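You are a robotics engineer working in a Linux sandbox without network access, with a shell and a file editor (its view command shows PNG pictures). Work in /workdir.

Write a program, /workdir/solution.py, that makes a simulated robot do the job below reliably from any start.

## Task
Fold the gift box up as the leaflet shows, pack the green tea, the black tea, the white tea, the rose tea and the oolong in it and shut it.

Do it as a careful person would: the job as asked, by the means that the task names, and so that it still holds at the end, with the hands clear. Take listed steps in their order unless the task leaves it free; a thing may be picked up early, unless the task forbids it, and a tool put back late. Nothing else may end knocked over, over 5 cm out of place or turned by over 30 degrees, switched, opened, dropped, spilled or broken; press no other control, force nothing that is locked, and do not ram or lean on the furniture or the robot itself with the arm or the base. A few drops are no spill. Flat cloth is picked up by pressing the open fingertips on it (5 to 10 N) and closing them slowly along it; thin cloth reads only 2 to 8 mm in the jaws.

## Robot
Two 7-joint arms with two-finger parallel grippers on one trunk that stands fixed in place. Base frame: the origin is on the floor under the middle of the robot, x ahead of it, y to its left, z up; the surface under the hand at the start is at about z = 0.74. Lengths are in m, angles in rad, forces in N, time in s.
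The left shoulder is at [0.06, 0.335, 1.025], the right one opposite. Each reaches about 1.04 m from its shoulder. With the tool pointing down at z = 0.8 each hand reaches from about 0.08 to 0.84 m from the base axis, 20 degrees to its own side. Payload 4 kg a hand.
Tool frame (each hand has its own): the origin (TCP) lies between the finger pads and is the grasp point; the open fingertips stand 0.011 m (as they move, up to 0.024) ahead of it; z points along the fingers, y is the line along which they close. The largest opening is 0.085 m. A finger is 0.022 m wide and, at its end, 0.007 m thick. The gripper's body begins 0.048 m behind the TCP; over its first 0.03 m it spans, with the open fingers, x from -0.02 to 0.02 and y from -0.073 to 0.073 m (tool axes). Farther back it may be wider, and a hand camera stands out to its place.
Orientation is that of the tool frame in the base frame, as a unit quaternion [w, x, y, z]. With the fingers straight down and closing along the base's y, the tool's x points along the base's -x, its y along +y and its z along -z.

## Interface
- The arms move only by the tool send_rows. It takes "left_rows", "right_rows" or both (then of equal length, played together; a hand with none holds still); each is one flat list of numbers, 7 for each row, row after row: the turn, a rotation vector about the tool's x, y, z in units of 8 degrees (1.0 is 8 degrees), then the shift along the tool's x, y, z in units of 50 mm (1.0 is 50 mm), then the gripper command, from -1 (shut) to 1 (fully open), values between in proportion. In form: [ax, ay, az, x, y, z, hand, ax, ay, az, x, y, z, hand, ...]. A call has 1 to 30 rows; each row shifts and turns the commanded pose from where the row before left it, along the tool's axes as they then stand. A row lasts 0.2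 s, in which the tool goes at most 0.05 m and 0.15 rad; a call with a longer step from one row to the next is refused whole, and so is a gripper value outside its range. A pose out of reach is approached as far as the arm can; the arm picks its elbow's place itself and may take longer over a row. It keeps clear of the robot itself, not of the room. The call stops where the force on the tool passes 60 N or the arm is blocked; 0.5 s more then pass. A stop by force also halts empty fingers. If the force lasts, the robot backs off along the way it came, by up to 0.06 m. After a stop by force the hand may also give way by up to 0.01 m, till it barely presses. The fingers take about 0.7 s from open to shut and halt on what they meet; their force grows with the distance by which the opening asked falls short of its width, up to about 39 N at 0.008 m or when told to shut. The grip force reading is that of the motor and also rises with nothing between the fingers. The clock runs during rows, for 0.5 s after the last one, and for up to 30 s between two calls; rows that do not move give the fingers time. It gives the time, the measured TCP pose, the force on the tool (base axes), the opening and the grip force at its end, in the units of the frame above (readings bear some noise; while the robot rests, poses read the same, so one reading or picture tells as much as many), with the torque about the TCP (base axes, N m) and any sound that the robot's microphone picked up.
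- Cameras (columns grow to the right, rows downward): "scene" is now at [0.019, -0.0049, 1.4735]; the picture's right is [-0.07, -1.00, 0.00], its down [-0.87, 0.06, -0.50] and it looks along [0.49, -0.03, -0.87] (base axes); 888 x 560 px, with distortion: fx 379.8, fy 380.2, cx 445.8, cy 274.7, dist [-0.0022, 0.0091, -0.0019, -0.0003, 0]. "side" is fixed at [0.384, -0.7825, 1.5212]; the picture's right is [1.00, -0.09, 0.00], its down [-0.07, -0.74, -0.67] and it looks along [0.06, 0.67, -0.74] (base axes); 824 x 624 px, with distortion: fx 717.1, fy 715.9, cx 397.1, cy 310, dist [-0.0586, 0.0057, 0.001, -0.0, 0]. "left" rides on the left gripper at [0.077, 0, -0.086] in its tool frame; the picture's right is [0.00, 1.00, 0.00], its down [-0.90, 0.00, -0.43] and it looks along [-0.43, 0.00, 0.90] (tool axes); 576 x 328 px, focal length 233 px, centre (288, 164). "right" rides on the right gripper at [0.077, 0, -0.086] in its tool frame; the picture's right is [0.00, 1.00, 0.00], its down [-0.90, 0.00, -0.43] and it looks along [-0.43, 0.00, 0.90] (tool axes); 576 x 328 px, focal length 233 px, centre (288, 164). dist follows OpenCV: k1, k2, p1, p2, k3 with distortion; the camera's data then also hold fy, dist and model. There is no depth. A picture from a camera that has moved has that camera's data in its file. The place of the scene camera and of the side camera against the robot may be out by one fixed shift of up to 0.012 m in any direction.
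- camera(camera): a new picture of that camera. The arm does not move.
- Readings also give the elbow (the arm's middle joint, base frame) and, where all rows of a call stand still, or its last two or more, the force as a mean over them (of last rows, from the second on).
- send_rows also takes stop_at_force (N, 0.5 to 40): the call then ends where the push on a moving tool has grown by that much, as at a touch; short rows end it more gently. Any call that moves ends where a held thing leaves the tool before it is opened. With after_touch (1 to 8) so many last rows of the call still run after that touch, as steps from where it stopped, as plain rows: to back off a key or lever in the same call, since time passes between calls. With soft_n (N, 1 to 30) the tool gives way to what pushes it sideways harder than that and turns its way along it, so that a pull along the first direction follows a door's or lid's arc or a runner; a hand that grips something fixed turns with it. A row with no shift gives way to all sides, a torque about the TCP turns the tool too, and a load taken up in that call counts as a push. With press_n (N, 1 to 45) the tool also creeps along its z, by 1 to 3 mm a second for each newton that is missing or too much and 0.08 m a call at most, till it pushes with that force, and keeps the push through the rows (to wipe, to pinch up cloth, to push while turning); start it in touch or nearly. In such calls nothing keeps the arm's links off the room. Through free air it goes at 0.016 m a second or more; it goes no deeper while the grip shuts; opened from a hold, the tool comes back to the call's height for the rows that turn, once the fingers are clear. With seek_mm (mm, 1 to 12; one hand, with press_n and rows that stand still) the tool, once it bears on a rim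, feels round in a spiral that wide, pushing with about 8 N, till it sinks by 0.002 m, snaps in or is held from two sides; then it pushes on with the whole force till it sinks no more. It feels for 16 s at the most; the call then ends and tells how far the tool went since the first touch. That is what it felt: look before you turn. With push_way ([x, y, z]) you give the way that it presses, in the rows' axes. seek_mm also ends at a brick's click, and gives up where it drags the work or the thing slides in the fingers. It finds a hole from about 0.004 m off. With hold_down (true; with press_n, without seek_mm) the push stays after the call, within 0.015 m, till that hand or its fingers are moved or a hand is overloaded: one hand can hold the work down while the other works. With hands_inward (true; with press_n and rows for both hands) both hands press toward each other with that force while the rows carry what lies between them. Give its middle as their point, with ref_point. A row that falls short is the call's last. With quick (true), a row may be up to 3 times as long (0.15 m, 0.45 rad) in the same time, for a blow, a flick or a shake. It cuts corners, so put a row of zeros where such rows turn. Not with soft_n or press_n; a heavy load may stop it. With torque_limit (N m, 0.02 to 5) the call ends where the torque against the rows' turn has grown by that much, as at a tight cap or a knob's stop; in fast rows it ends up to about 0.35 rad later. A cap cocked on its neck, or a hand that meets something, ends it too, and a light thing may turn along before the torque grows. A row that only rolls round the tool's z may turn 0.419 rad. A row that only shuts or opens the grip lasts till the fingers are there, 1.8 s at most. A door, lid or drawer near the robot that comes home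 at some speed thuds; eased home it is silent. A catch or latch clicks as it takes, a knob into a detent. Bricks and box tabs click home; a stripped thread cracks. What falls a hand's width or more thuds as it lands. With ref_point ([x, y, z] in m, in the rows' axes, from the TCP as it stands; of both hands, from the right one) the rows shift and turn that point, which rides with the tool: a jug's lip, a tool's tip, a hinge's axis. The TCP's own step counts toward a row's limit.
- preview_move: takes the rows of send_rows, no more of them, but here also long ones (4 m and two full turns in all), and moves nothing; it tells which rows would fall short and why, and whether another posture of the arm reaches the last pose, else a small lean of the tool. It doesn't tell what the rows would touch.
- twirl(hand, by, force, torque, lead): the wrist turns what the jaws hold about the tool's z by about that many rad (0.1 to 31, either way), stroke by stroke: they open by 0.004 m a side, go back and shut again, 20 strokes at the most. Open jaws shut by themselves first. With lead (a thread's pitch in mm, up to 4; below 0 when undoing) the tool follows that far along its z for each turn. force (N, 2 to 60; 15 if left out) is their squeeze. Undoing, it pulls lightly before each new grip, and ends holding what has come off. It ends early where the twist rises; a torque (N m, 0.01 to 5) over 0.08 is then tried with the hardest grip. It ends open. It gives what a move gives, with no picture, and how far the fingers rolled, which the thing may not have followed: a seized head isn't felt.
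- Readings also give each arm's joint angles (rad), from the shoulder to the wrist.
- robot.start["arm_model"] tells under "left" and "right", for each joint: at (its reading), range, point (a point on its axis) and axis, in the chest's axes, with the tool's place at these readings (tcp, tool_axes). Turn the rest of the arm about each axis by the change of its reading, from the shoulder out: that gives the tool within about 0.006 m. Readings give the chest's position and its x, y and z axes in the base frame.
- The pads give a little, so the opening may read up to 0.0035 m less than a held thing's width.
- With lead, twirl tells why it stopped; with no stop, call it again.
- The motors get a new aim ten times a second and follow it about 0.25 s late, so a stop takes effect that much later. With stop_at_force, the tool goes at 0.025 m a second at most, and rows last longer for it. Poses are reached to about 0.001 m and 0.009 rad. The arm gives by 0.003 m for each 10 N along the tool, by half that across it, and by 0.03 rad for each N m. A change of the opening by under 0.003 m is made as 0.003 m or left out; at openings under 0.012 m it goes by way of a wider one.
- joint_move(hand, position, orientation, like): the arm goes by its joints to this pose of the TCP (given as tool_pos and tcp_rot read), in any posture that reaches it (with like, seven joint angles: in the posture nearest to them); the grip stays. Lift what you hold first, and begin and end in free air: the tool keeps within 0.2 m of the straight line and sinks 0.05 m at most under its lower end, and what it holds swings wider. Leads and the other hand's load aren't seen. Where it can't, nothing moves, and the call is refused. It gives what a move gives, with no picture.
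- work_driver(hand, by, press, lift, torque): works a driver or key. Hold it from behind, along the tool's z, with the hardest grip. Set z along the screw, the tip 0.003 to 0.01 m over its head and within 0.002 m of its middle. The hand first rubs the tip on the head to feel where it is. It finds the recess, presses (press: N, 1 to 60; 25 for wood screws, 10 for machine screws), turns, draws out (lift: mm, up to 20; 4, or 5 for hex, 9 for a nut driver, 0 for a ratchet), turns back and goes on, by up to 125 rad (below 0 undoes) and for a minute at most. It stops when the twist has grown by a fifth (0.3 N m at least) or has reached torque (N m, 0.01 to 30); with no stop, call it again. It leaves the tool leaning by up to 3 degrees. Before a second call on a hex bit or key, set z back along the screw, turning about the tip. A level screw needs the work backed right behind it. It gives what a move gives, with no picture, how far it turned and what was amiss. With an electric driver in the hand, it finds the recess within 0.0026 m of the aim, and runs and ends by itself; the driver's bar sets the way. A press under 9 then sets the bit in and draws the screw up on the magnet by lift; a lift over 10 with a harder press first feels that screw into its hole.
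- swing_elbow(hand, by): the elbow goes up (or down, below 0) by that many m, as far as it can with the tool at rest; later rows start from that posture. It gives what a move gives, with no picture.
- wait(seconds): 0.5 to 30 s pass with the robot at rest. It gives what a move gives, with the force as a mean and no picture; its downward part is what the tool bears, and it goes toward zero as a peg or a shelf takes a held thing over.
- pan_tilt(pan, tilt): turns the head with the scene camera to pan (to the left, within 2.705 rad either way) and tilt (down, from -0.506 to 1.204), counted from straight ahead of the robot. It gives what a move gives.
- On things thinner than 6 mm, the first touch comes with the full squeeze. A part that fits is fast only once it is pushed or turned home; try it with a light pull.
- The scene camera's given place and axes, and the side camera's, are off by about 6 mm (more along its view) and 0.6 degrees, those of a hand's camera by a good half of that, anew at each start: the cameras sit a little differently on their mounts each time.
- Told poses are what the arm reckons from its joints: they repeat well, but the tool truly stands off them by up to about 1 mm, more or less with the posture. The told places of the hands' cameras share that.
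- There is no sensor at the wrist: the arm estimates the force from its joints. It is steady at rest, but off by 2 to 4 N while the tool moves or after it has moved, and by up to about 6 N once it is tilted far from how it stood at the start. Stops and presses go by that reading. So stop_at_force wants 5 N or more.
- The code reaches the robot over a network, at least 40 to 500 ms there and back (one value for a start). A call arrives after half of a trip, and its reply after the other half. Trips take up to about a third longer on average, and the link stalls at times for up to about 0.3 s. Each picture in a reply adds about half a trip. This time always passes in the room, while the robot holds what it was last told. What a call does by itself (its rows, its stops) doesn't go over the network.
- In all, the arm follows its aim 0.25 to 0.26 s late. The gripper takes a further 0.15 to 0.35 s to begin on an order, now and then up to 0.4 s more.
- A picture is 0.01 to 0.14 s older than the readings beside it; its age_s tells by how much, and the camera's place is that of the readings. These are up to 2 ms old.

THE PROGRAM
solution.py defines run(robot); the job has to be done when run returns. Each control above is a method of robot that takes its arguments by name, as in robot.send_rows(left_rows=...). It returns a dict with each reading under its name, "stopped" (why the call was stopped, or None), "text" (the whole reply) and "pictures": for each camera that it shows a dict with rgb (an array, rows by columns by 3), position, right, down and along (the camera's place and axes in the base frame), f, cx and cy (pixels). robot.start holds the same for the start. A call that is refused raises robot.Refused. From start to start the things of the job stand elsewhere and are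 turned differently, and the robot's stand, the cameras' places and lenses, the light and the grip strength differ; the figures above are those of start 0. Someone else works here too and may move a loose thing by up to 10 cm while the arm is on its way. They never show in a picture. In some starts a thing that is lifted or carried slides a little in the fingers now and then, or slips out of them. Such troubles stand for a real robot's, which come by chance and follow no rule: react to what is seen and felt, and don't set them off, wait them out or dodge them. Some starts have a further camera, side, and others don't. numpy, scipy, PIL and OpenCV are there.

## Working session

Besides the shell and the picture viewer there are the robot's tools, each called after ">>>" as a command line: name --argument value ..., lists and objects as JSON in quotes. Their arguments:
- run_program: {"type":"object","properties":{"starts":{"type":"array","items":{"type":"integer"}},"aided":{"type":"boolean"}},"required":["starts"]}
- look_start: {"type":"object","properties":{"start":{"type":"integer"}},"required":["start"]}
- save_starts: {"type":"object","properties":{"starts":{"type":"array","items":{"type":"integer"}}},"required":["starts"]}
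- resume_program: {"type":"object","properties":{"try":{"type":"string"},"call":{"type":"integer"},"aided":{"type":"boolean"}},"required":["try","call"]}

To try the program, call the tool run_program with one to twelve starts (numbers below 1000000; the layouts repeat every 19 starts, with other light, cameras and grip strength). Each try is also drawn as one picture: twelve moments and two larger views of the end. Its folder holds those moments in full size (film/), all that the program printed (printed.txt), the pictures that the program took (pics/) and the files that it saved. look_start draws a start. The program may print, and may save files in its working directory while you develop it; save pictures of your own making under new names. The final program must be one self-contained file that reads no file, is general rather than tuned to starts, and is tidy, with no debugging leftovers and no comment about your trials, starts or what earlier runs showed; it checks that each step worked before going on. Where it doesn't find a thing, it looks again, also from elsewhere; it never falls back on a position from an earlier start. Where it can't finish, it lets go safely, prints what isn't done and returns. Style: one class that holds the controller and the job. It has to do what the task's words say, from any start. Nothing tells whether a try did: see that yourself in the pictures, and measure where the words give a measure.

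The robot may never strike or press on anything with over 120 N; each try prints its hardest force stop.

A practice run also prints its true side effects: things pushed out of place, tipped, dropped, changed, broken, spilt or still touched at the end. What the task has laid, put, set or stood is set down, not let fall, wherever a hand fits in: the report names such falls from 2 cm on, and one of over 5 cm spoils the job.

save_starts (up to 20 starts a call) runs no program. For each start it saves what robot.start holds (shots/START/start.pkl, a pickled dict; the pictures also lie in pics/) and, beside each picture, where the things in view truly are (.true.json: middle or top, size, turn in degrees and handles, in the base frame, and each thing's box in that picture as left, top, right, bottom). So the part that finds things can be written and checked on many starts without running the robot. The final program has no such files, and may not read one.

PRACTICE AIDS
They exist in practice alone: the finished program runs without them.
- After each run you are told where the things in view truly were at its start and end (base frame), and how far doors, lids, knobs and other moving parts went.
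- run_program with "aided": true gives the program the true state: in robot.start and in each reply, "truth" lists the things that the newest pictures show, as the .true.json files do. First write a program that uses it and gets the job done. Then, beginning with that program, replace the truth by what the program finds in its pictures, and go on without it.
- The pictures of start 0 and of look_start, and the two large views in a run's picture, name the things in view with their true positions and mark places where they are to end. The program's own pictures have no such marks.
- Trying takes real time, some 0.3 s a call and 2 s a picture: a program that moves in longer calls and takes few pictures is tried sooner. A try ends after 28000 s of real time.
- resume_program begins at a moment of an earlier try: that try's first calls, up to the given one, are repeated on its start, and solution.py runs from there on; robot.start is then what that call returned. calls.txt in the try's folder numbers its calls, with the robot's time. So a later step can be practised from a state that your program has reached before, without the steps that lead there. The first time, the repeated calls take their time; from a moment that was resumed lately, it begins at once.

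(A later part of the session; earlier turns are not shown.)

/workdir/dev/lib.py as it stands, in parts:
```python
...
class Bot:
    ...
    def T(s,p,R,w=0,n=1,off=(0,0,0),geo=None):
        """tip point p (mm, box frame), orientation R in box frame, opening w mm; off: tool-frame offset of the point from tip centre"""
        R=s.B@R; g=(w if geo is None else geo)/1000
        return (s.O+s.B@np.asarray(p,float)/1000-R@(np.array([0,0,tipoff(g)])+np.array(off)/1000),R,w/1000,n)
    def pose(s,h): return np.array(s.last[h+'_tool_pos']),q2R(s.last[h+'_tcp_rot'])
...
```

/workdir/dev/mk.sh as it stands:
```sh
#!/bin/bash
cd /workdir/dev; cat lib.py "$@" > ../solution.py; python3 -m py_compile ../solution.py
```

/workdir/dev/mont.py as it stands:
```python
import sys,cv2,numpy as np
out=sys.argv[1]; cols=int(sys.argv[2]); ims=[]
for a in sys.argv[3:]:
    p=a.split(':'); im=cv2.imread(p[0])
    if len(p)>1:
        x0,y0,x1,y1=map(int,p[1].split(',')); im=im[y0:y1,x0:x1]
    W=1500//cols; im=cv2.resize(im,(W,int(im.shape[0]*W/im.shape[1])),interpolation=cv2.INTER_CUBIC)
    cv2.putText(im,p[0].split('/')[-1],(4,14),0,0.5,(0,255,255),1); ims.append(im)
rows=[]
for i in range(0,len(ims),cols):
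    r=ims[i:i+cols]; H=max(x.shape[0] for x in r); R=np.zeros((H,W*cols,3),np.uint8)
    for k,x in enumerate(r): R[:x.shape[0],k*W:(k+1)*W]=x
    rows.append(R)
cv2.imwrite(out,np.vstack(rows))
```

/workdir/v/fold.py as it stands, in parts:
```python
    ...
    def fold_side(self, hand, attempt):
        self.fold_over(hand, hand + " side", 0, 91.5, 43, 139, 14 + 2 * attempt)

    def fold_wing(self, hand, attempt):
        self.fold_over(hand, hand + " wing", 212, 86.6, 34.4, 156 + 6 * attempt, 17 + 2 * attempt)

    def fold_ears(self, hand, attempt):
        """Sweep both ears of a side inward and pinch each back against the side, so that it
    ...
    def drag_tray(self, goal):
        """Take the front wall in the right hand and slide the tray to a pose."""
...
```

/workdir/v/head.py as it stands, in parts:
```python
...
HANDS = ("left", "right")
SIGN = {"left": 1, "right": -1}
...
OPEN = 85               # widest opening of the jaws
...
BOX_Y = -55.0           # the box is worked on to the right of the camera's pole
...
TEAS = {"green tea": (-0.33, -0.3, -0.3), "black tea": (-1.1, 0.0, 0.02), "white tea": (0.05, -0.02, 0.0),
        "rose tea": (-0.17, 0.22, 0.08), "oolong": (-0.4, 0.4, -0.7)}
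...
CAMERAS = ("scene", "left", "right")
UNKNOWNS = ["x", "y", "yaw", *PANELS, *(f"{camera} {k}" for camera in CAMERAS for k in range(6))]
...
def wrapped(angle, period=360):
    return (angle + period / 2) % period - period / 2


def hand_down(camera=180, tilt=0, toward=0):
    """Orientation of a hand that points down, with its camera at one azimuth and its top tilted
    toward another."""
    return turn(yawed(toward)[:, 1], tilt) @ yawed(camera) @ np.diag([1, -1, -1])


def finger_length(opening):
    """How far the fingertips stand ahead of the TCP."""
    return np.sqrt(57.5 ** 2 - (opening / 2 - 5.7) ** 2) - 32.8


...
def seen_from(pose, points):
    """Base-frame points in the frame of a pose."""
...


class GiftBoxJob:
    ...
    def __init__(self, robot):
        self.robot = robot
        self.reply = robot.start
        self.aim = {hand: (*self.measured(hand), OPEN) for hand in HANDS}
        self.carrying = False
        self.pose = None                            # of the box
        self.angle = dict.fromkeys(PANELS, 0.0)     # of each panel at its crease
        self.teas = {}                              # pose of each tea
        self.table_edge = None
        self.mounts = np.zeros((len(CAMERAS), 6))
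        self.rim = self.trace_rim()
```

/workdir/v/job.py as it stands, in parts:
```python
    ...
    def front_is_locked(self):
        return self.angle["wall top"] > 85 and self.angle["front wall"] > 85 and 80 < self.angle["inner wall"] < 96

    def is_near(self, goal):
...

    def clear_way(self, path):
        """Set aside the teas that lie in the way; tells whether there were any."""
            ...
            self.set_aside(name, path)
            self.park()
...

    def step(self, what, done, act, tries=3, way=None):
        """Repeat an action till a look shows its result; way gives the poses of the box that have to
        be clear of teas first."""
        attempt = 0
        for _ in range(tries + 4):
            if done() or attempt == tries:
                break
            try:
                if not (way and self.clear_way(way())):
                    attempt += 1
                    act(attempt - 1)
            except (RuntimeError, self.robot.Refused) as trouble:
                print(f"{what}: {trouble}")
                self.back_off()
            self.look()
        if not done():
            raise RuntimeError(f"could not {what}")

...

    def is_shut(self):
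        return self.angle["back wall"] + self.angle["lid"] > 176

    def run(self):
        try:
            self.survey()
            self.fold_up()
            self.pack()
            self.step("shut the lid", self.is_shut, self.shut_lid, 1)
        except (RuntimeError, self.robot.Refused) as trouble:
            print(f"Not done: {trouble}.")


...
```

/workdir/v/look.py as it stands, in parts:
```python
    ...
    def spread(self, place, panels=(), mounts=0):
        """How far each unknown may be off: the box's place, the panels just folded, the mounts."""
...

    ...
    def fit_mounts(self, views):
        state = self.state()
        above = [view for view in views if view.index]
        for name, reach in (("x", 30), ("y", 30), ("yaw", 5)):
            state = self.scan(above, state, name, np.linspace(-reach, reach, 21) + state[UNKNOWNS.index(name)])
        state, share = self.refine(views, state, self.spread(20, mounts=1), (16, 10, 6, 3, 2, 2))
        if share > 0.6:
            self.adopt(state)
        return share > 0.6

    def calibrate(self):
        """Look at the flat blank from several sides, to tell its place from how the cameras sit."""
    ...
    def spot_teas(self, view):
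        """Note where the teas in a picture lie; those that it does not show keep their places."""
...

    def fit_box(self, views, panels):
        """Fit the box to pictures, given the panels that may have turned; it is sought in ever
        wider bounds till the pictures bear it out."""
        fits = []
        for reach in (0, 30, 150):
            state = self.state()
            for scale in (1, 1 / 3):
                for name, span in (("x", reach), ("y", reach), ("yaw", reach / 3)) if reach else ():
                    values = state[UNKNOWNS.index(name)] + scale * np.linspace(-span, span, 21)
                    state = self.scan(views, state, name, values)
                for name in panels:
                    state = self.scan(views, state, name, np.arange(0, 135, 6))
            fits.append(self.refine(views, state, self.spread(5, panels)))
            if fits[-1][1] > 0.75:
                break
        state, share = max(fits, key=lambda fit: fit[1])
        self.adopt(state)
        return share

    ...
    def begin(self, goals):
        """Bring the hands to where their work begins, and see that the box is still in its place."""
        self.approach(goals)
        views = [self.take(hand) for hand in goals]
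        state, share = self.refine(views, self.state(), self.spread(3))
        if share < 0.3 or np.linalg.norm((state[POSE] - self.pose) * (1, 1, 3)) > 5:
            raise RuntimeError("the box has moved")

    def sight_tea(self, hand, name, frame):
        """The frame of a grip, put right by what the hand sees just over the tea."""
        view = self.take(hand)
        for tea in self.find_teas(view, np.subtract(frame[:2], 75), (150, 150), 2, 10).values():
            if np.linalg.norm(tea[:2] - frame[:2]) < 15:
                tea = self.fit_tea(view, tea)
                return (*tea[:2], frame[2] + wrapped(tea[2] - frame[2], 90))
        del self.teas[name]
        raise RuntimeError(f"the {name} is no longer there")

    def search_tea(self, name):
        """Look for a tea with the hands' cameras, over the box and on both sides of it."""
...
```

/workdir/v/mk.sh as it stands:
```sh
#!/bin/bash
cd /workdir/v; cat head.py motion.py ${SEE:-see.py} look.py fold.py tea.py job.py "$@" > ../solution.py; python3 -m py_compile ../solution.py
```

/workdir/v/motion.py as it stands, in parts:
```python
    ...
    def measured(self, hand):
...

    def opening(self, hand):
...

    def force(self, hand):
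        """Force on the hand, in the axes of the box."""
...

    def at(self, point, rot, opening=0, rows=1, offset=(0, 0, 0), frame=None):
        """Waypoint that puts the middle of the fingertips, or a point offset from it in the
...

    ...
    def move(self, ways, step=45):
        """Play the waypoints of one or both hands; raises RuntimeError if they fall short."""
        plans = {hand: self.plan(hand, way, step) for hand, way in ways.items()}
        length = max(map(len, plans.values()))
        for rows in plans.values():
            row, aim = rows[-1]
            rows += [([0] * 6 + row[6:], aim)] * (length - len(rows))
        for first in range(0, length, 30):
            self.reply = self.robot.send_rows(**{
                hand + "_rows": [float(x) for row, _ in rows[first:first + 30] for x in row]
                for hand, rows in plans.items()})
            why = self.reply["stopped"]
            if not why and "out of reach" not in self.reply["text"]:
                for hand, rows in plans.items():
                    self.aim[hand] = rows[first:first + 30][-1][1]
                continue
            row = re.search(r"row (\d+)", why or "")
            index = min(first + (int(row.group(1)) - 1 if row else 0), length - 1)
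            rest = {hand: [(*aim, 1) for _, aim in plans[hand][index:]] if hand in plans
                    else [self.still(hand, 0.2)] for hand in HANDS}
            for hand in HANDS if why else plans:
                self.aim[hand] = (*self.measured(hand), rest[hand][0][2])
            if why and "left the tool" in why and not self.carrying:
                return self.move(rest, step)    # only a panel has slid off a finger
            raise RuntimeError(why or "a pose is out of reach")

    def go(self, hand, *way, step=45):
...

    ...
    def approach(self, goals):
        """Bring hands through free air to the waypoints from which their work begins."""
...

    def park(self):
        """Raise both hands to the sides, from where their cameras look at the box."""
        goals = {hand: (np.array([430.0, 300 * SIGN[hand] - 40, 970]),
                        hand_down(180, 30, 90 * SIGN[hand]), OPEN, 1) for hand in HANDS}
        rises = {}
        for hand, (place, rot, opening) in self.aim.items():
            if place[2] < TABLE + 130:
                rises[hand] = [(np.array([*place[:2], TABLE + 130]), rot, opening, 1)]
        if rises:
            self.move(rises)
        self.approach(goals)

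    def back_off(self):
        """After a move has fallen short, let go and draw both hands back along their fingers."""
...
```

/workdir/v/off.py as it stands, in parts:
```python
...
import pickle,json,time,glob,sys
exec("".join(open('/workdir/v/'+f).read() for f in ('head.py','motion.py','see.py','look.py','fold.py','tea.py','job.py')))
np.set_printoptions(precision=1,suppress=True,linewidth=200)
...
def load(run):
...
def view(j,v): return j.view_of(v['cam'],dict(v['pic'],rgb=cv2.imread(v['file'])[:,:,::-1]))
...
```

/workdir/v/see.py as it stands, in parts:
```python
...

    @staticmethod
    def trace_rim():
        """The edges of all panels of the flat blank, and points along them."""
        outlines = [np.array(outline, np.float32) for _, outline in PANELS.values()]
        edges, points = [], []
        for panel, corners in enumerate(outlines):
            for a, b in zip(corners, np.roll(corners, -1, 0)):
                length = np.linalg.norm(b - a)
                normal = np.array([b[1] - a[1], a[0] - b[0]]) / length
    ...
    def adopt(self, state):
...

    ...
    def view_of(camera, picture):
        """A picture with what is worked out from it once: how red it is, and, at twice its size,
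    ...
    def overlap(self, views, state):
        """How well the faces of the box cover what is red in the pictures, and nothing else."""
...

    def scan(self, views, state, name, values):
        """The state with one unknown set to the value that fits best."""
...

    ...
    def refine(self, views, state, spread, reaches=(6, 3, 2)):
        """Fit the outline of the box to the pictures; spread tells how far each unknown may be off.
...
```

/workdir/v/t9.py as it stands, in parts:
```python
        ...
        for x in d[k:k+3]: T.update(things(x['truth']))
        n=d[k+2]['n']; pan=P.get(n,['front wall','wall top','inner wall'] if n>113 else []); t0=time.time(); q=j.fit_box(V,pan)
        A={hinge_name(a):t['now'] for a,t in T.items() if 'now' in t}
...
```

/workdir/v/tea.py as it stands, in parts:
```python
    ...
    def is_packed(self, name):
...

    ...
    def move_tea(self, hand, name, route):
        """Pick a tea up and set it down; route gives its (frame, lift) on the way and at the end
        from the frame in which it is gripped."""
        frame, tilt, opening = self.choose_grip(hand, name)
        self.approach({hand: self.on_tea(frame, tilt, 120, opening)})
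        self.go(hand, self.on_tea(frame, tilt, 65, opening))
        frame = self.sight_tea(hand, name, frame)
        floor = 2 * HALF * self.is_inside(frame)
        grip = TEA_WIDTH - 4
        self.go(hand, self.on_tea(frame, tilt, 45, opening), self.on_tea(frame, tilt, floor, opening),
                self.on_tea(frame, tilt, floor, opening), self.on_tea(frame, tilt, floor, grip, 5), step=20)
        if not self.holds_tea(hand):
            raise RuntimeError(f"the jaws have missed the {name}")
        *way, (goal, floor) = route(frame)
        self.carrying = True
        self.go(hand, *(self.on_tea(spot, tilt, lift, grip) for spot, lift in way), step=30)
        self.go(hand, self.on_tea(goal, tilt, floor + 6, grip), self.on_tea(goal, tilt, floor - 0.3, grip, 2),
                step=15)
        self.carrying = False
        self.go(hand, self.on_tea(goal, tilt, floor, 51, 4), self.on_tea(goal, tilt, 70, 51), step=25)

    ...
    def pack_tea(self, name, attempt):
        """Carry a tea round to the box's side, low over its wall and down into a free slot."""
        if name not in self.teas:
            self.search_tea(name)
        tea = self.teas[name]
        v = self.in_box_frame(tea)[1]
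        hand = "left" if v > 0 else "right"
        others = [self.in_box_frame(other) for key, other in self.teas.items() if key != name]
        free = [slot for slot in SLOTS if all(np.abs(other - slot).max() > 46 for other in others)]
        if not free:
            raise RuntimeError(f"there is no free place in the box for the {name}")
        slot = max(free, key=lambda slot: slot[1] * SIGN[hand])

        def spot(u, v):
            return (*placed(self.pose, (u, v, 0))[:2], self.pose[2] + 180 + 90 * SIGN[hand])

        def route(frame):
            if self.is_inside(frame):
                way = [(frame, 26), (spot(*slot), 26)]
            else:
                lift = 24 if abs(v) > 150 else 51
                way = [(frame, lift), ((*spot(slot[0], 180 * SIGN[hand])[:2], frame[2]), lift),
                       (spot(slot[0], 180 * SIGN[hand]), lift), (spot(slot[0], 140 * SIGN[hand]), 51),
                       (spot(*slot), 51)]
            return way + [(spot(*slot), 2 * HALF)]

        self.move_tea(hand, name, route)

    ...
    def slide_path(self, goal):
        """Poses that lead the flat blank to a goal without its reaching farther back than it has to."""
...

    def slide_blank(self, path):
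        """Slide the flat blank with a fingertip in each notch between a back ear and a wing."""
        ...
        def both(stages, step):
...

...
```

View /tmp/m.png

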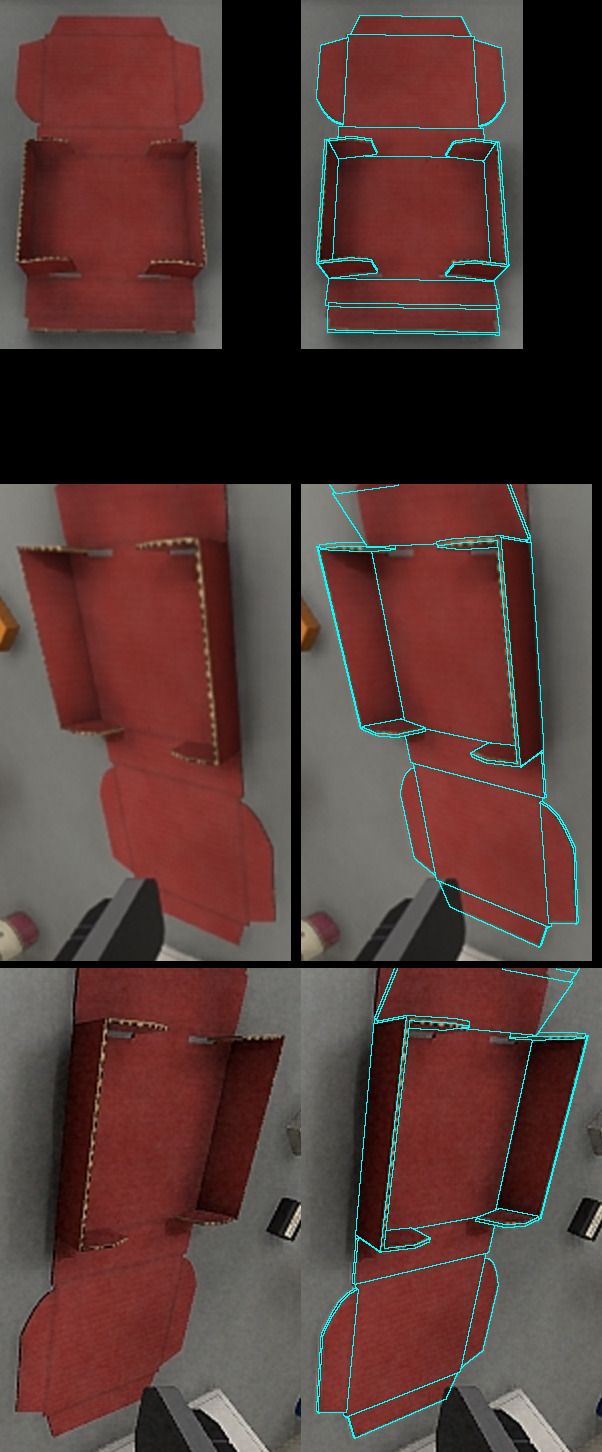

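```bash
cd /workdir/v; python3 - <<'E'
def sub(f,a,b,n=1):
    s=open(f).read(); assert s.count(a)>=1,(f,a); open(f,'w').write(s.replace(a,b) if n==0 else s.replace(a,b,n))
def between(f,a,b,new):
    s=open(f).read(); i=s.index(a); k=s.index(b,i) if b else len(s); open(f,'w').write(s[:i]+new+s[k:])
between('look.py','    def fit_box(','    def sight_tea(','''    def scan_pose(self, views, state, reach, count=21):
        for index, span in enumerate((reach, reach, reach / 3)):
            state = self.scan(views, state, UNKNOWNS[index], state[index] + np.linspace(-span, span, count))
        return state

    def fit_box(self, views, expected):
        """Fit the box to pictures, given the angles that the panels just folded should have; it is
        sought in ever wider bounds till the pictures bear it out."""
        before, after = self.state(), self.state()
        after[[UNKNOWNS.index(name) for name in expected]] = list(expected.values())
        fits = []
        for reach in (0, 30, 150):
            for state in (after, before) if expected else (before,):
                for scale in (1, 1 / 3):
                    if reach:
                        state = self.scan_pose(views, state, reach * scale)
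                    for name in expected:
                        state = self.scan(views, state, name, np.arange(0, 135, 6))
                state, share = self.refine(views, state, self.spread(5, expected))
                fits.append((self.overlap(views, state), share, state))
            _, share, state = max(fits, key=lambda fit: fit[0])
            if share > 0.75:
                break
        self.adopt(state)
        return share

    def look(self, expected):
        """Park the hands and see how the box and the teas stand."""
        self.park()
        views = [self.take(camera) for camera in CAMERAS]
        self.fit_box(views, expected)
        self.spot_teas(views[0])

    def begin(self, goals):
        """Bring the hands to where their work begins, and see that the box is still in its place."""
        self.approach(goals)
        if self.doubted is not None and np.linalg.norm(self.pose - self.doubted) < 4:
            self.doubted = None     # a second look has borne this place out
            return
        views, state = [self.take(hand) for hand in goals], self.state()
        if (self.refine(views, state, self.spread(2))[1] < 0.25
                or self.overlap(views, self.scan_pose(views, state, 72, 19)) > 1.01 * self.overlap(views, state)):
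            self.doubted = self.pose
            raise LookupError("the box seems to have moved")

''')
sub('look.py','''        state = self.state()
        above = [view for view in views if view.index]
        for name, reach in (("x", 30), ("y", 30), ("yaw", 5)):
            state = self.scan(above, state, name, np.linspace(-reach, reach, 21) + state[UNKNOWNS.index(name)])
''','''        state = self.scan_pose([view for view in views if view.index], self.state(), 30)
''')
sub('look.py','raise RuntimeError(f"the {name} is no longer there")','raise LookupError(f"the {name} is no longer there")')
sub('head.py','        self.table_edge = None\n','        self.table_edge = None\n        self.doubted = None                         # pose of the box that a close look called in doubt\n        self.clicks = 0\n')
between('motion.py','    def park(self):','        rises = {}','''    @staticmethod
    def parked(hand):
        """Waypoint high at the hand's own side, from where its camera looks at the box."""
        side = SIGN[hand]
        return np.array([450, BOX_Y + 275 * side, 960]), hand_down(180 + 90 * side, 58, 90 * side), OPEN, 1

    def park(self):
''')
sub('motion.py','        self.approach(goals)\n\n    def back_off','        self.approach({hand: self.parked(hand) for hand in HANDS})\n\n    def back_off')
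sub('motion.py','            why = self.reply["stopped"]\n','            why = self.reply["stopped"]\n            self.clicks += str(self.reply.get("heard")).count("click")\n')
sub('fold.py','91.5, 43, 139,','91.5, 43, 158,')
sub('tea.py','114.5','119',0)
sub('tea.py','''            self.search_tea(name)
''','''            self.search_tea(name)
            if self.is_packed(name):
                return
''')
sub('tea.py','''        self.carrying = True
''','''        self.carrying = True
        del self.teas[name]
''')
between('job.py','    def step(','    def is_shut','''    def step(self, what, done, act, expected, tries=3, way=None):
        """Repeat an action till a look shows its result.  expected holds the angles that it should
        give; way gives the poses of the box that have to be clear of teas first."""
        attempt = 0
        for _ in range(tries + 6):
            if done() or attempt == tries:
                break
            folded = {}
            try:
                if not (way and self.clear_way(way())):
                    folded = expected
                    act(attempt)
            except LookupError as trouble:
                print(f"{what}: {trouble}")
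                folded = {}
            except (RuntimeError, self.robot.Refused) as trouble:
                print(f"{what}: {trouble}")
                self.back_off()
            attempt += folded is expected
            self.look(folded)
        if not done():
            raise RuntimeError(f"could not {what}")

    def fold(self, what, done, act, expected, tries=3):
        self.step(what, done, act, expected, tries, lambda: [self.pose])

    def fold_up(self):
        angle = self.angle
        goal = np.array([np.clip(self.table_edge + 150, 410, 460), BOX_Y, 0])
        self.step("slide the blank into place", lambda: self.is_near(goal),
                  lambda _: self.slide_blank(self.slide_path(goal)), {}, 4, lambda: self.slide_path(goal))
        self.calibrate()
        for hand in ("right", "left"):
            self.fold(f"fold the {hand} side up", lambda: angle[hand + " side"] > 72,
                      lambda attempt: self.fold_side(hand, attempt), {hand + " side": 88})
        for hand in HANDS:
            ears = (hand + " front ear", hand + " back ear")
            self.fold(f"fold the {hand} ears in", lambda: all(map(self.ear_is_in, ears)),
                      lambda attempt: self.fold_ears(hand, attempt), dict.fromkeys((hand + " side", *ears), 90))
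        front = ("front wall", "wall top", "inner wall")
        self.fold("bend the inner wall", lambda: angle["wall top"] + angle["inner wall"] > 45, self.crease_front,
                  dict(zip(front, (0, 25, 35))))
        self.fold("roll the inner wall over", lambda: angle["front wall"] > 80, self.roll_front,
                  dict.fromkeys(front, 90), 1)
        self.fold("lock the front wall", self.front_is_locked, self.lock_front, dict.fromkeys(front, 90), 2)
        for hand in ("right", "left"):
            self.fold(f"fold the {hand} wing in", lambda: angle[hand + " wing"] > 80,
                      lambda attempt: self.fold_wing(hand, attempt), {hand + " wing": 87})
        goal = np.array([370, BOX_Y, 0])
        self.fold("draw the tray near", lambda: angle["flap"] > 48 or self.is_near(goal),
                  lambda _: self.drag_tray(goal), {})
        self.fold("fold the flap in", lambda: angle["flap"] > 48, self.fold_flap, {"flap": 60})
        self.fold("raise the back wall", lambda: angle["back wall"] > 30, self.raise_back,
                  {"back wall": 41, "lid": 6, "flap": 60})

    def pack(self):
        for name in TEAS:
            self.step(f"pack the {name}", lambda: self.is_packed(name),
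                      lambda attempt: self.pack_tea(name, attempt), {}, 5)

''')
sub('job.py','self.shut_lid, 1)','self.shut_lid, {"back wall": 88, "lid": 92, "flap": 90}, 1)')
sub('job.py','return self.angle["wall top"] > 85 and self.angle["front wall"] > 85 and 80 < self.angle["inner wall"] < 96','return self.clicks >= 2 and self.angle["front wall"] > 84')
sub('tea.py','''        both([(pose, 119, -1) for pose in path[1:]], 15)
''','''        self.pose = path[-1].copy()
        both([(pose, 119, -1) for pose in path[1:]], 15)
''')
E
cat > aid.py <<'E'


# ---------------------------------------------------------------- development only
import pickle, sys
np.set_printoptions(precision=1, suppress=True, linewidth=220)
SHORT = {"front wall": "A", "wall top": "B", "inner wall": "C", "back wall": "D", "lid": "E", "flap": "F"}
def short(n): return SHORT.get(n) or "".join(w[0] for w in n.split())
def things(t): return t["things"] if isinstance(t, dict) else (t or [])
def hinge_name(n): return n[9:].replace("lid wing", "wing").replace("lid flap", "flap")
def tpose(t, k=0): return np.array([1000 * t["centre"][0], 1000 * t["centre"][1], wrapped(t["yaw"] + k)])
class Counted:
    def __init__(s, r): s._r = r; s.n = 0; s.start = r.start; s.Refused = r.Refused
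    def __getattr__(s, k):
        def f(**kw):
            s.n += 1; return getattr(s._r, k)(**kw)
        return f
class Dev(GiftBoxJob):
    def __init__(s, robot):
        s.log = open("log.txt", "w"); s.data = []; s.prev = {}; s.T = {}; s.last_line = ""
        super().__init__(Counted(robot))
    def say(s, *a): print(*a, file=s.log, flush=True)
    def changes(s, truth):
        o = []
        for t in things(truth):
            if "now" in t:
                n = short(hinge_name(t["name"]))
                if abs(t["now"] - s.prev.get(n, 0)) > 1.5: o.append(f"{n}={t['now']:.0f}"); s.prev[n] = t["now"]
            elif t["name"] == "gift box" and s.pose is not None:
                d = seen_from(s.pose, 1000 * np.array(t["centre"])); a = wrapped(t["yaw"] + 90 - s.pose[2])
                if abs(d[:2]).max() > 2.5 or abs(a) > 1.5 or d[2] > 2.5: o.append(f"box({d[0]:.0f},{d[1]:.0f},{d[2]:.0f},{a:.0f})")
            elif t["name"] in TEAS:
                p = 1000 * np.array(t["centre"])
                if np.linalg.norm(p - s.prev.setdefault(t["name"], p)) > 3 and s.pose is not None:
                    o.append(f"{t['name'][:5]}{np.round(seen_from(s.pose, p)).astype(int).tolist()}y{t['yaw']:.0f}".replace(" ", "")); s.prev[t["name"]] = p
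        return " ".join(o)
    def move(s, ways, step=45):
        f = sys._getframe(1)
        while f.f_code.co_name in ("go", "move", "approach", "begin", "outer", "both"): f = f.f_back
        try: super().move(ways, step)
        finally:
            o = ""
            if s.pose is not None and f.f_code.co_name not in ("park", "view_from_above"):
                for h in ways:
                    p, R = s.measured(h); tip = seen_from(s.pose, p + R[:, 2] * finger_length(s.opening(h)))
                    o += f" |{h[0]} {np.round(tip).astype(int).tolist()} F{np.round(s.force(h)).astype(int).tolist()} w{s.opening(h):.0f}".replace(", ", ",")
            s.say(s.robot.n, f"{s.reply['time_s']:.0f}s {f.f_code.co_name}{o}", s.changes(s.reply.get("truth")), s.reply.get("heard") or "", (s.reply["stopped"] or "")[:90],
                  *[l[:200] for l in s.reply["text"].split("\n") if "out of reach" in l])
    def take(s, cam):
        r = s.robot.camera(camera=cam); truth = things(r.get("truth")); s.T.update({t["name"]: t for t in truth})
        f = sys._getframe(1)
        while f.f_code.co_name.startswith("<"): f = f.f_back
        s.data.append(dict(n=s.robot.n, tag=f.f_code.co_name, cam=cam, pic={k: v for k, v in r["pictures"][cam].items() if k != "rgb"}, truth=truth,
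                           state=None if s.pose is None else s.state(), read={k: v for k, v in s.reply.items() if k.startswith(("left", "right"))}))
        pickle.dump(s.data, open("data.pkl", "wb"))
        return s.view_of(cam, r["pictures"][cam])
    def fit_mounts(s, views):
        ok = super().fit_mounts(views)
        s.say("CAL", ok, s.pose, "err", s.pose - tpose(s.T["gift box"], 90) if "gift box" in s.T else "", s.mounts.ravel()); return ok
    def fit_box(s, views, expected):
        s.q = super().fit_box(views, expected); return s.q
    def look(s, expected):
        s.T = {}; super().look(expected)
        A = {hinge_name(n): t["now"] for n, t in s.T.items() if "now" in t}
        line = f"LOOK {s.robot.n} {s.reply['time_s']:.0f}s q{s.q:.2f} {s.pose} " + (f"err{s.pose - tpose(s.T['gift box'], 90)} " if "gift box" in s.T else "")
        line += " ".join(f"{short(n)}={a:.0f}" + (f"/{A[n]:.0f}" if n in A and abs(A[n] - a) > 2.5 else "") for n, a in s.angle.items() if abs(a) > 2.5 or abs(A.get(n, 0)) > 2.5)
        line += "".join(f" !{n}" if n not in s.teas else f" !{n}{s.teas[n] - tpose(s.T[n])}" for n in TEAS if n in s.T and (n not in s.teas or np.linalg.norm((s.teas[n] - tpose(s.T[n]))[:2]) > 8))
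        s.say(line); s.last_line = line
        s.data[-1]["after"] = dict(state=s.state(), teas=dict(s.teas), edge=s.table_edge, clicks=s.clicks); pickle.dump(s.data, open("data.pkl", "wb"))
    def begin(s, goals):
        try: super().begin(goals)
        except LookupError: s.say("MOVED?"); raise
    def sight_tea(s, hand, name, frame):
        f = super().sight_tea(hand, name, frame)
        if name in s.T: s.say("SIGHT", name, np.round(np.subtract(f, tpose(s.T[name])), 1))
        return f
    def restore(s, blob):
        s.adopt(np.array(blob["state"])); s.teas = {k: np.array(v) for k, v in blob["teas"].items()}; s.table_edge = blob["edge"]; s.clicks = blob["clicks"]
        s.survey = lambda: None; s.calibrate = lambda: None
RESUME = None
def run(robot):
    j = Dev(robot)
    if RESUME: j.restore(RESUME)
    j.run(); print(j.last_line)
E
cat > res.py <<'E'
"""res.py RUN CALL : writes /tmp/res.py with the saved belief at that look"""
import pickle,sys
d=pickle.load(open(f'/workdir/runs/{sys.argv[1]}/data.pkl','rb')); a=[v for v in d if v['n']==int(sys.argv[2])][0]['after']
open('/tmp/res.py','w').write('RESUME = '+repr(dict(state=a['state'].round(3).tolist(),teas={k:v.round(1).tolist() for k,v in a['teas'].items()},edge=int(a['edge']),clicks=a['clicks']))+'\n')
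E
./mk.sh aid.py; sed -i "s/pan=P.get(n,\['front wall','wall top','inner wall'\] if n>113 else \[\])/pan=dict.fromkeys(P[n],88) if n in P else {'front wall':0,'wall top':25,'inner wall':35} if n>113 else {}/" t9.py; python3 t9.py | tail -5
```

```text
135 q0.91 0.8s [-0.5  0.3  0.2] B=25/nan C=32/nan ls=76/78 lfe=92/94 lbe=90/92 rs=77/78 rfe=90/92 rbe=91/92
    begin q0.69 [ 0.7 -0.2  0. ] due 124
157 q0.91 0.8s [-0.1  0.7 -0.1] B=29/nan C=34/nan ls=76/78 lfe=92/94 lbe=90/92 rs=78/78 rfe=90/92 rbe=91/92
    begin q0.67 [ 0.8 -0.4  0. ] due 121
179 q0.90 0.8s [-0.1  1.  -0.3] A=2/nan B=30/nan C=35/nan ls=76/78 lfe=92/94 lbe=89/92 rs=77/78 rfe=90/92 rbe=91/92
```

>>> run_program --starts '[8]' --aided true

```text
start 8: the program crashed; ended at 5 s after 3 calls; force stops 0; side effects: none; picture: runs/067_start8/film.png
truly, at the start (base frame, m): gift box middle [0.355, 0.021, 0.741], turned -96.0 degrees; green tea middle [0.353, 0.386, 0.748], turned 90.0 degrees; gift box inside top [0.357, 0.021, 0.743], turned -96.0 degrees; black tea middle [0.516, 0.228, 0.748], turned -21.0 degrees; white tea middle [0.408, 0.212, 0.748], turned 135.0 degrees; rose tea middle [0.289, -0.293, 0.748], turned -51.0 degrees; oolong middle [0.39, -0.188, 0.748], turned 128.0 degrees; gift box right lid wing middle [0.546, -0.104, 0.741], turned to 0.0 degrees (shut 90.0, open 0.0); gift box right back ear middle [0.445, -0.102, 0.741], turned to 0.0 degrees (shut 90.0, open 0.0); gift box lid middle [0.555, -0.001, 0.741], turned to 0.0 degrees (shut 90.0, open 0.0); gift box right side middle [0.343, -0.091, 0.741], turned to 0.0 degrees (shut 90.0, open 0.0); gift box back wall middle [0.458, 0.01, 0.741], turned to -0.0 degrees (shut 90.0, open 0.0); gift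 box left back ear middle [0.47, 0.122, 0.741], turned to 0.0 degrees (shut 90.0, open 0.0); gift box left side middle [0.368, 0.134, 0.741], turned to 0.0 degrees (shut 90.0, open 0.0); gift box lid flap middle [0.648, -0.012, 0.741], turned to 0.0 degrees (shut 90.0, open 0.0); gift box left lid wing middle [0.57, 0.101, 0.741], turned to 0.0 degrees (shut 90.0, open 0.0)
truly, at the end (base frame, m): gift box middle [0.355, 0.021, 0.741], turned -96.0 degrees; green tea middle [0.353, 0.386, 0.748], turned 90.0 degrees; gift box inside top [0.357, 0.021, 0.743], turned -96.0 degrees; black tea middle [0.516, 0.228, 0.748], turned -21.0 degrees; white tea middle [0.408, 0.212, 0.748], turned 135.0 degrees; rose tea middle [0.289, -0.293, 0.748], turned -51.0 degrees; oolong middle [0.39, -0.188, 0.748], turned 128.0 degrees; gift box left back ear middle [0.47, 0.122, 0.741], turned to 0.0 degrees (shut 90.0, open 0.0); gift box left side middle [0.368, 0.134, 0.741], turned to 0.0 degrees (shut 90.0, open 0.0); gift box left lid wing middle [0.57, 0.101, 0.741], turned to 0.0 degrees (shut 90.0, open 0.0); gift box left front ear middle [0.263, 0.145, 0.741], turned to -0.0 degrees (shut 90.0, open 0.0); gift box back wall middle [0.458, 0.01, 0.741], turned to -0.0 degrees (shut 90.0, open 0.0); gift box right back ear middle [0.445, -0.102, 0.741], turned to 0.0 degrees (shut 90.0, open 0.0); gift box right lid wing middle [0.546, -0.104, 0.741], turned to 0.0 degrees (shut 90.0, open 0.0); gift box lid middle [0.555, -0.001, 0.741], turned to 0.0 degrees (shut 90.0, open 0.0); gift box right side middle [0.343, -0.091, 0.741], turned to 0.0 degrees (shut 90.0, open 0.0)
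truly, parts that move: gift box right lid wing turns from 90 (shut) to 0 (open) degrees: 0 at the start, 0 to 0 on the way, 0 at the end; gift box right back ear turns from 90 (shut) to 0 (open) degrees: 0 at the start, 0 to 0 on the way, 0 at the end; gift box lid turns from 90 (shut) to 0 (open) degrees: 0 at the start, 0 to 0 on the way, 0 at the end; gift box right side turns from 90 (shut) to 0 (open) degrees: 0 at the start, 0 to 0 on the way, 0 at the end; gift box back wall turns from 90 (shut) to 0 (open) degrees: -0 at the start, -0 to -0 on the way, -0 at the end; gift box left back ear turns from 90 (shut) to 0 (open) degrees: 0 at the start, 0 to 0 on the way, 0 at the end; gift box left side turns from 90 (shut) to 0 (open) degrees: 0 at the start, 0 to 0 on the way, 0 at the end; gift box lid flap turns from 90 (shut) to 0 (open) degrees: 0 at the start, 0 to 0 on the way, 0 at the end
Traceback (most recent call last):
  File "solution.py", line 1267, in run
    j.run(); print(j.last_line)
    ~~~~~^^
  File "solution.py", line 1175, in run
    self.survey()
    ~~~~~~~~~~~^^
  File "solution.py", line 576, in survey
    self.search_blank()
    ~~~~~~~~~~~~~~~~~^^
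  File "solution.py", line 567, in search_blank
    state = self.find_blank(self.take("scene"))
  File "solution.py", line 454, in find_blank
    rgb = self.top_view(view, corner, (850, 1200), cell, 2 * HALF)
  File "solution.py", line 449, in top_view
    return self.sample(view.rgb, self.project(view, points, self.state()), 0)
                                                            ~~~~~~~~~~^^
  File "solution.py", line 293, in state
    return np.concatenate([self.pose, list(self.angle.values()), self.mounts.ravel()])
           ~~~~~~~~~~~~~~^^^^^^^^^^^^^^^^^^^^^^^^^^^^^^^^^^^^^^^^^^^^^^^^^^^^^^^^^^^^^
ValueError: zero-dimensional arrays cannot be concatenated
```

```bash
cd /workdir/v; sed -i 's/self.pose = None                            # of the box/self.pose = np.zeros(3)                     # of the box/' head.py; ./mk.sh aid.py; wc -l ../solution.py
```

```text
1267 ../solution.py
```

>>> run_program --starts '[8]' --aided true

```text
start 8: the program ran to its end; ended at 115 s after 73 calls; force stops 0; side effects: none; picture: runs/068_start8/film.png
truly, at the start (base frame, m): gift box middle [0.355, 0.021, 0.741], turned -96.0 degrees; green tea middle [0.353, 0.386, 0.748], turned 90.0 degrees; gift box inside top [0.357, 0.021, 0.743], turned -96.0 degrees; black tea middle [0.516, 0.228, 0.748], turned -21.0 degrees; white tea middle [0.408, 0.212, 0.748], turned 135.0 degrees; rose tea middle [0.289, -0.293, 0.748], turned -51.0 degrees; oolong middle [0.39, -0.188, 0.748], turned 128.0 degrees; gift box right lid wing middle [0.546, -0.104, 0.741], turned to 0.0 degrees (shut 90.0, open 0.0); gift box right back ear middle [0.445, -0.102, 0.741], turned to 0.0 degrees (shut 90.0, open 0.0); gift box lid middle [0.555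, -0.001, 0.741], turned to 0.0 degrees (shut 90.0, open 0.0); gift box right side middle [0.343, -0.091, 0.741], turned to 0.0 degrees (shut 90.0, open 0.0); gift box back wall middle [0.458, 0.01, 0.741], turned to -0.0 degrees (shut 90.0, open 0.0); gift box left back ear middle [0.47, 0.122, 0.741], turned to 0.0 degrees (shut 90.0, open 0.0); gift box left side middle [0.368, 0.134, 0.741], turned to 0.0 degrees (shut 90.0, open 0.0); gift box lid flap middle [0.648, -0.012, 0.741], turned to 0.0 degrees (shut 90.0, open 0.0); gift box left lid wing middle [0.57, 0.101, 0.741], turned to 0.0 degrees (shut 90.0, open 0.0)
truly, at the end (base frame, m): gift box middle [0.405, -0.043, 0.742], turned -93.0 degrees; green tea middle [0.353, 0.386, 0.748], turned 90.0 degrees; gift box inside top [0.407, -0.044, 0.743], turned -93.0 degrees; black tea middle [0.516, 0.228, 0.748], turned -21.0 degrees; white tea middle [0.408, 0.212, 0.748], turned 135.0 degrees; rose tea middle [0.289, -0.293, 0.748], turned -51.0 degrees; oolong middle [0.382, -0.269, 0.748], turned 128.0 degrees; gift box left side middle [0.411, 0.07, 0.742], turned to 0.0 degrees (shut 90.0, open 0.0); gift box left back ear middle [0.513, 0.064, 0.742], turned to 0.1 degrees (shut 90.0, open 0.0); gift box right back ear middle [0.502, -0.161, 0.742], turned to 0.0 degrees (shut 90.0, open 0.0); gift box right side middle [0.4, -0.156, 0.742], turned to -0.0 degrees (shut 90.0, open 0.0); gift box left front ear middle [0.306, 0.074, 0.742], turned to 0.0 degrees (shut 90.0, open 0.0); gift box right lid wing middle [0.604, -0.157, 0.742], turned to -0.0 degrees (shut 90.0, open 0.0); gift box left lid wing middle [0.614, 0.05, 0.742], turned to -0.0 degrees (shut 90.0, open 0.0); gift box right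 front ear middle [0.295, -0.151, 0.742], turned to 0.0 degrees (shut 90.0, open 0.0); gift box back wall middle [0.509, -0.048, 0.742], turned to -0.0 degrees (shut 90.0, open 0.0)
truly, parts that move: gift box right lid wing turns from 90 (shut) to 0 (open) degrees: 0 at the start, 0 to 0 on the way, -0 at the end; gift box right back ear turns from 90 (shut) to 0 (open) degrees: 0 at the start, 0 to 0 on the way, 0 at the end; gift box lid turns from 90 (shut) to 0 (open) degrees: 0 at the start, 0 to 0 on the way, 0 at the end; gift box right side turns from 90 (shut) to 0 (open) degrees: 0 at the start, 0 to 0 on the way, -0 at the end; gift box back wall turns from 90 (shut) to 0 (open) degrees: -0 at the start, -0 to -0 on the way, -0 at the end; gift box left back ear turns from 90 (shut) to 0 (open) degrees: 0 at the start, 0 to 0.2 on the way, 0.1 at the end; gift box left side turns from 90 (shut) to 0 (open) degrees: 0 at the start, 0 to 0 on the way, 0 at the end; gift box lid flap turns from 90 (shut) to 0 (open) degrees: 0 at the start, 0 to 0 on the way, 0 at the end
Not done: could not slide the blank into place.
LOOK 73 114s q1.00 [404.5 -43.1  -2.9] err[-0.5 -0.1  0.1]
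```

```bash
cd /workdir; cat runs/068*/log.txt | cut -c1-200; python3 - <<'E'
import pickle
d=pickle.load(open('/workdir/runs/068_start8/data.pkl','rb'))
for v in d[-1:]: print(v['read']['left_joint angles'],v['read']['right_joint angles'],v['read']['left_elbow'],v['read']['right_elbow'])
import json
st=pickle.load(open('/workdir/shots/0/start.pkl','rb')); print([j['range'] for j in st['arm_model']['left']['joints']] if 'joints' in st['arm_model']['left'] else st['arm_model']['left'].keys())
E
ls runs/068*/pics | tail -6; cd runs/068*/pics; python3 /workdir/dev/mont.py /tmp/m.png 2 $(ls *.png | tail -3)
```

```text
1 4s park box(355,21,1,-6)  
4 9s view_from_above box(7,-7,1,0)  
6 13s view_from_above box(7,-7,1,0)  
8 17s view_from_above box(7,-7,1,0)  
10 20s view_from_above box(7,-7,1,0)  
12 24s park box(7,-7,1,0)  
CAL True [354.2  21.8  -6.5] err [-0.8  0.8 -0.5] [-0.  -0.3 -0.  -4.1  3.4 -1.2  0.2  0.4 -0.1  0.5 -2.6  5.5  0.2 -0.3 -0.2 -2.3  1.2 -2.8]
17 30s move_tea |r [55,-202,130] F[0,-1,2] w64   
18 32s move_tea |r [54,-202,76] F[0,-1,0] w64   
SIGHT oolong [ -2.    0.2 -90. ]
20 36s move_tea |r [57,-203,7] F[0,0,0] w44   
21 37s move_tea |r [60,-286,31] F[-1,0,0] w44 oolon[60,-286,33]y128  
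22 38s move_tea |r [60,-286,7] F[-1,1,2] w44 oolon[61,-286,9]y128  
23 41s move_tea |r [59,-286,78] F[0,0,-1] w51   
24 42s park   
25 46s park   
26 47s park   
LOOK 29 47s q0.92 [354.1  21.8  -6.5] err[-0.9  0.8 -0.5] 
30 53s slide_blank |l [142,127,61] F[0,0,0] w0 |r [141,-126,61] F[0,-1,-1] w0   
33 56s slide_blank |l [142,119,1] F[0,1,3] w0 |r [141,-117,0] F[-1,0,1] w0 box(2,3,2,-0)  
34 58s slide_blank |l [142,119,2] F[-2,2,6] w0 |r [140,-117,0] F[-2,1,2] w0 box(-27,45,2,-10)  
35 60s slide_blank |l [141,125,61] F[-1,0,-1] w0 |r [140,-124,60] F[0,0,0] w0 box(-27,46,2,-10)  
36 61s park box(-27,46,2,-10)  
37 64s park box(-27,46,2,-10)  
LOOK 40 64s q0.97 [382.3  -8.4  -9.6] err[-0.7  0.6  0.4] 
41 70s slide_blank |l [142,127,61] F[0,-1,-1] w0 |r [141,-126,61] F[0,0,-2] w0   
44 73s slide_blank |l [142,118,2] F[0,3,3] w0 |r [141,-118,2] F[-1,-3,5] w0 box(1,3,2,1)  
45 75s slide_blank |l [142,119,3] F[-2,2,6] w0 |r [140,-117,1] F[-1,0,0] w0 box(-14,29,2,-6)  
46 76s slide_blank |l [141,125,62] F[0,0,-1] w0 |r [140,-123,61] F[-1,0,0] w0 box(-14,30,2,-6)  
47 78s park box(-14,30,2,-6)  
48 81s park box(-14,30,2,-6)  
LOOK 51 81s q0.98 [394.9 -24.6  -6.2] err[-1.1  0.4 -0.2] 
52 86s slide_blank |l [142,127,61] F[0,0,0] w0 |r [140,-125,62] F[-1,0,0] w0   
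55 89s slide_blank |l [142,118,0] F[0,1,-1] w0 |r [141,-116,0] F[0,0,0] w0   
56 92s slide_blank |l [142,118,2] F[0,1,2] w0 |r [140,-117,2] F[-3,0,3] w0 box(-5,15,2,-4)  
57 93s slide_blank |l [142,125,62] F[-1,-2,-2] w0 |r [141,-124,62] F[-1,0,0] w0 box(-6,16,2,-3)  
58 94s park box(-6,16,2,-3)  
59 98s park box(-6,16,2,-3)  
LOOK 62 98s q1.00 [403.4 -39.   -3.4] err[-0.6 -0.  -0.4] 
63 102s slide_blank |l [142,128,61] F[1,0,-1] w0 |r [141,-125,62] F[0,1,0] w0   
66 106s slide_blank |l [142,118,0] F[0,-1,0] w0 |r [141,-116,1] F[-1,0,-1] w0   
67 108s slide_blank |l [142,118,2] F[0,0,2] w0 |r [141,-116,2] F[0,1,1] w0 box(-4,11,2,-3)  
68 110s slide_blank |l [142,125,62] F[0,-1,0] w0 |r [141,-123,63] F[0,0,-2] w0 box(-5,12,2,-3)  
69 111s park box(-5,12,2,-3)  
70 114s park box(-5,12,2,-3)  
LOOK 73 114s q1.00 [404.5 -43.1  -2.9] err[-0.5 -0.1  0.1] 
[-1.098, 1.014, -1.25, 1.901, -0.106, 0.841, 1.693] [-0.869, 0.712, -0.421, 1.731, -0.618, 1.351, 2.37] [0.2131, 0.65, 1.252] [0.2319, -0.5418, 1.345]
dict_keys(['at', 'range', 'point', 'axis', 'slides', 'tcp', 'tool_axes'])
089_scene.json
089_scene.png
090_left.json
090_left.png
091_right.json
091_right.png
```

View /tmp/m.png

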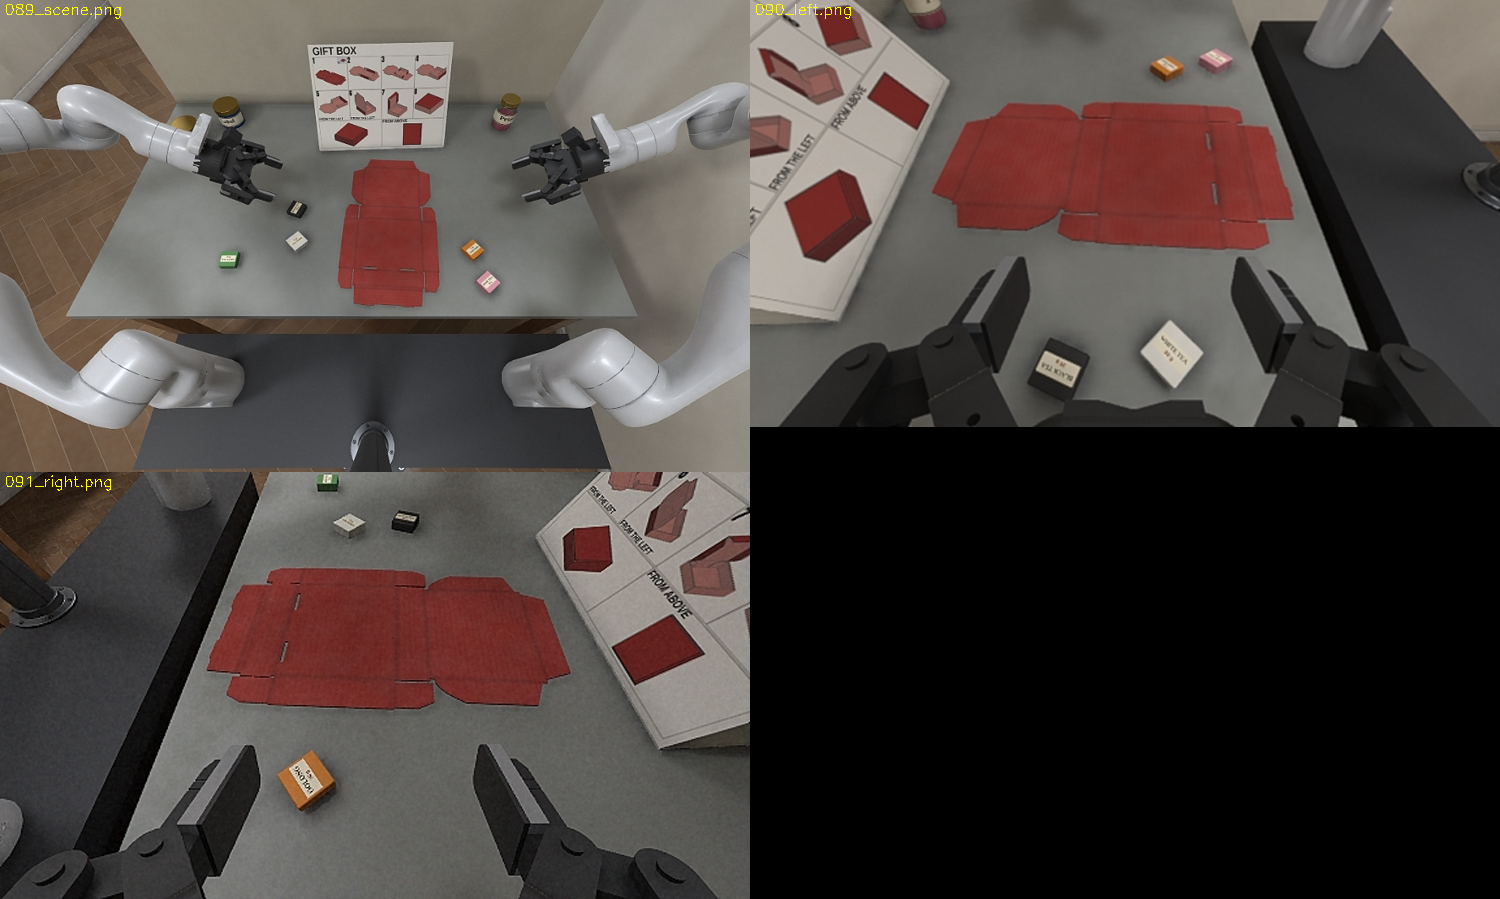

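```bash
cd /workdir/v; python3 res.py 068_start8 73; cat > /tmp/x.py <<'E'
def run(robot):
    j = Dev(robot); j.restore(RESUME)
    def tb():
        j.take("scene"); j.pose = tpose(j.T["gift box"], 90); j.say("box", j.pose)
    for W, z, tilt, d in ((85, -1, 0, (0, -30, 10)), (50, -1, 0, (0, 30, -10)), (0, -1, 0, (0, -30, 10)), (85, -4, 0, (0, 30, -10)), (85, 1, 0, (-30, 0, 10)), (85, -1, 12, (30, 0, -10))):
        R = hand_down(90, tilt, 270)
        off = (11 * (tilt > 0), 0, 0)
        j.approach({"right": j.at((50, 0, 40), R, W)})
        j.go("right", j.at((50, 0, 6), R, W, 2, off), j.at((50, 0, z), R, W, 3, off))
        j.pose = j.pose + d
        j.go("right", j.at((50, 0, z), R, W, 4, off))
        j.go("right", j.at((50, 0, 40), R, W, 2, off)); j.say("goal", j.pose); tb()
E
./mk.sh aid.py /tmp/res.py /tmp/x.py
```

```text
(no output)
```

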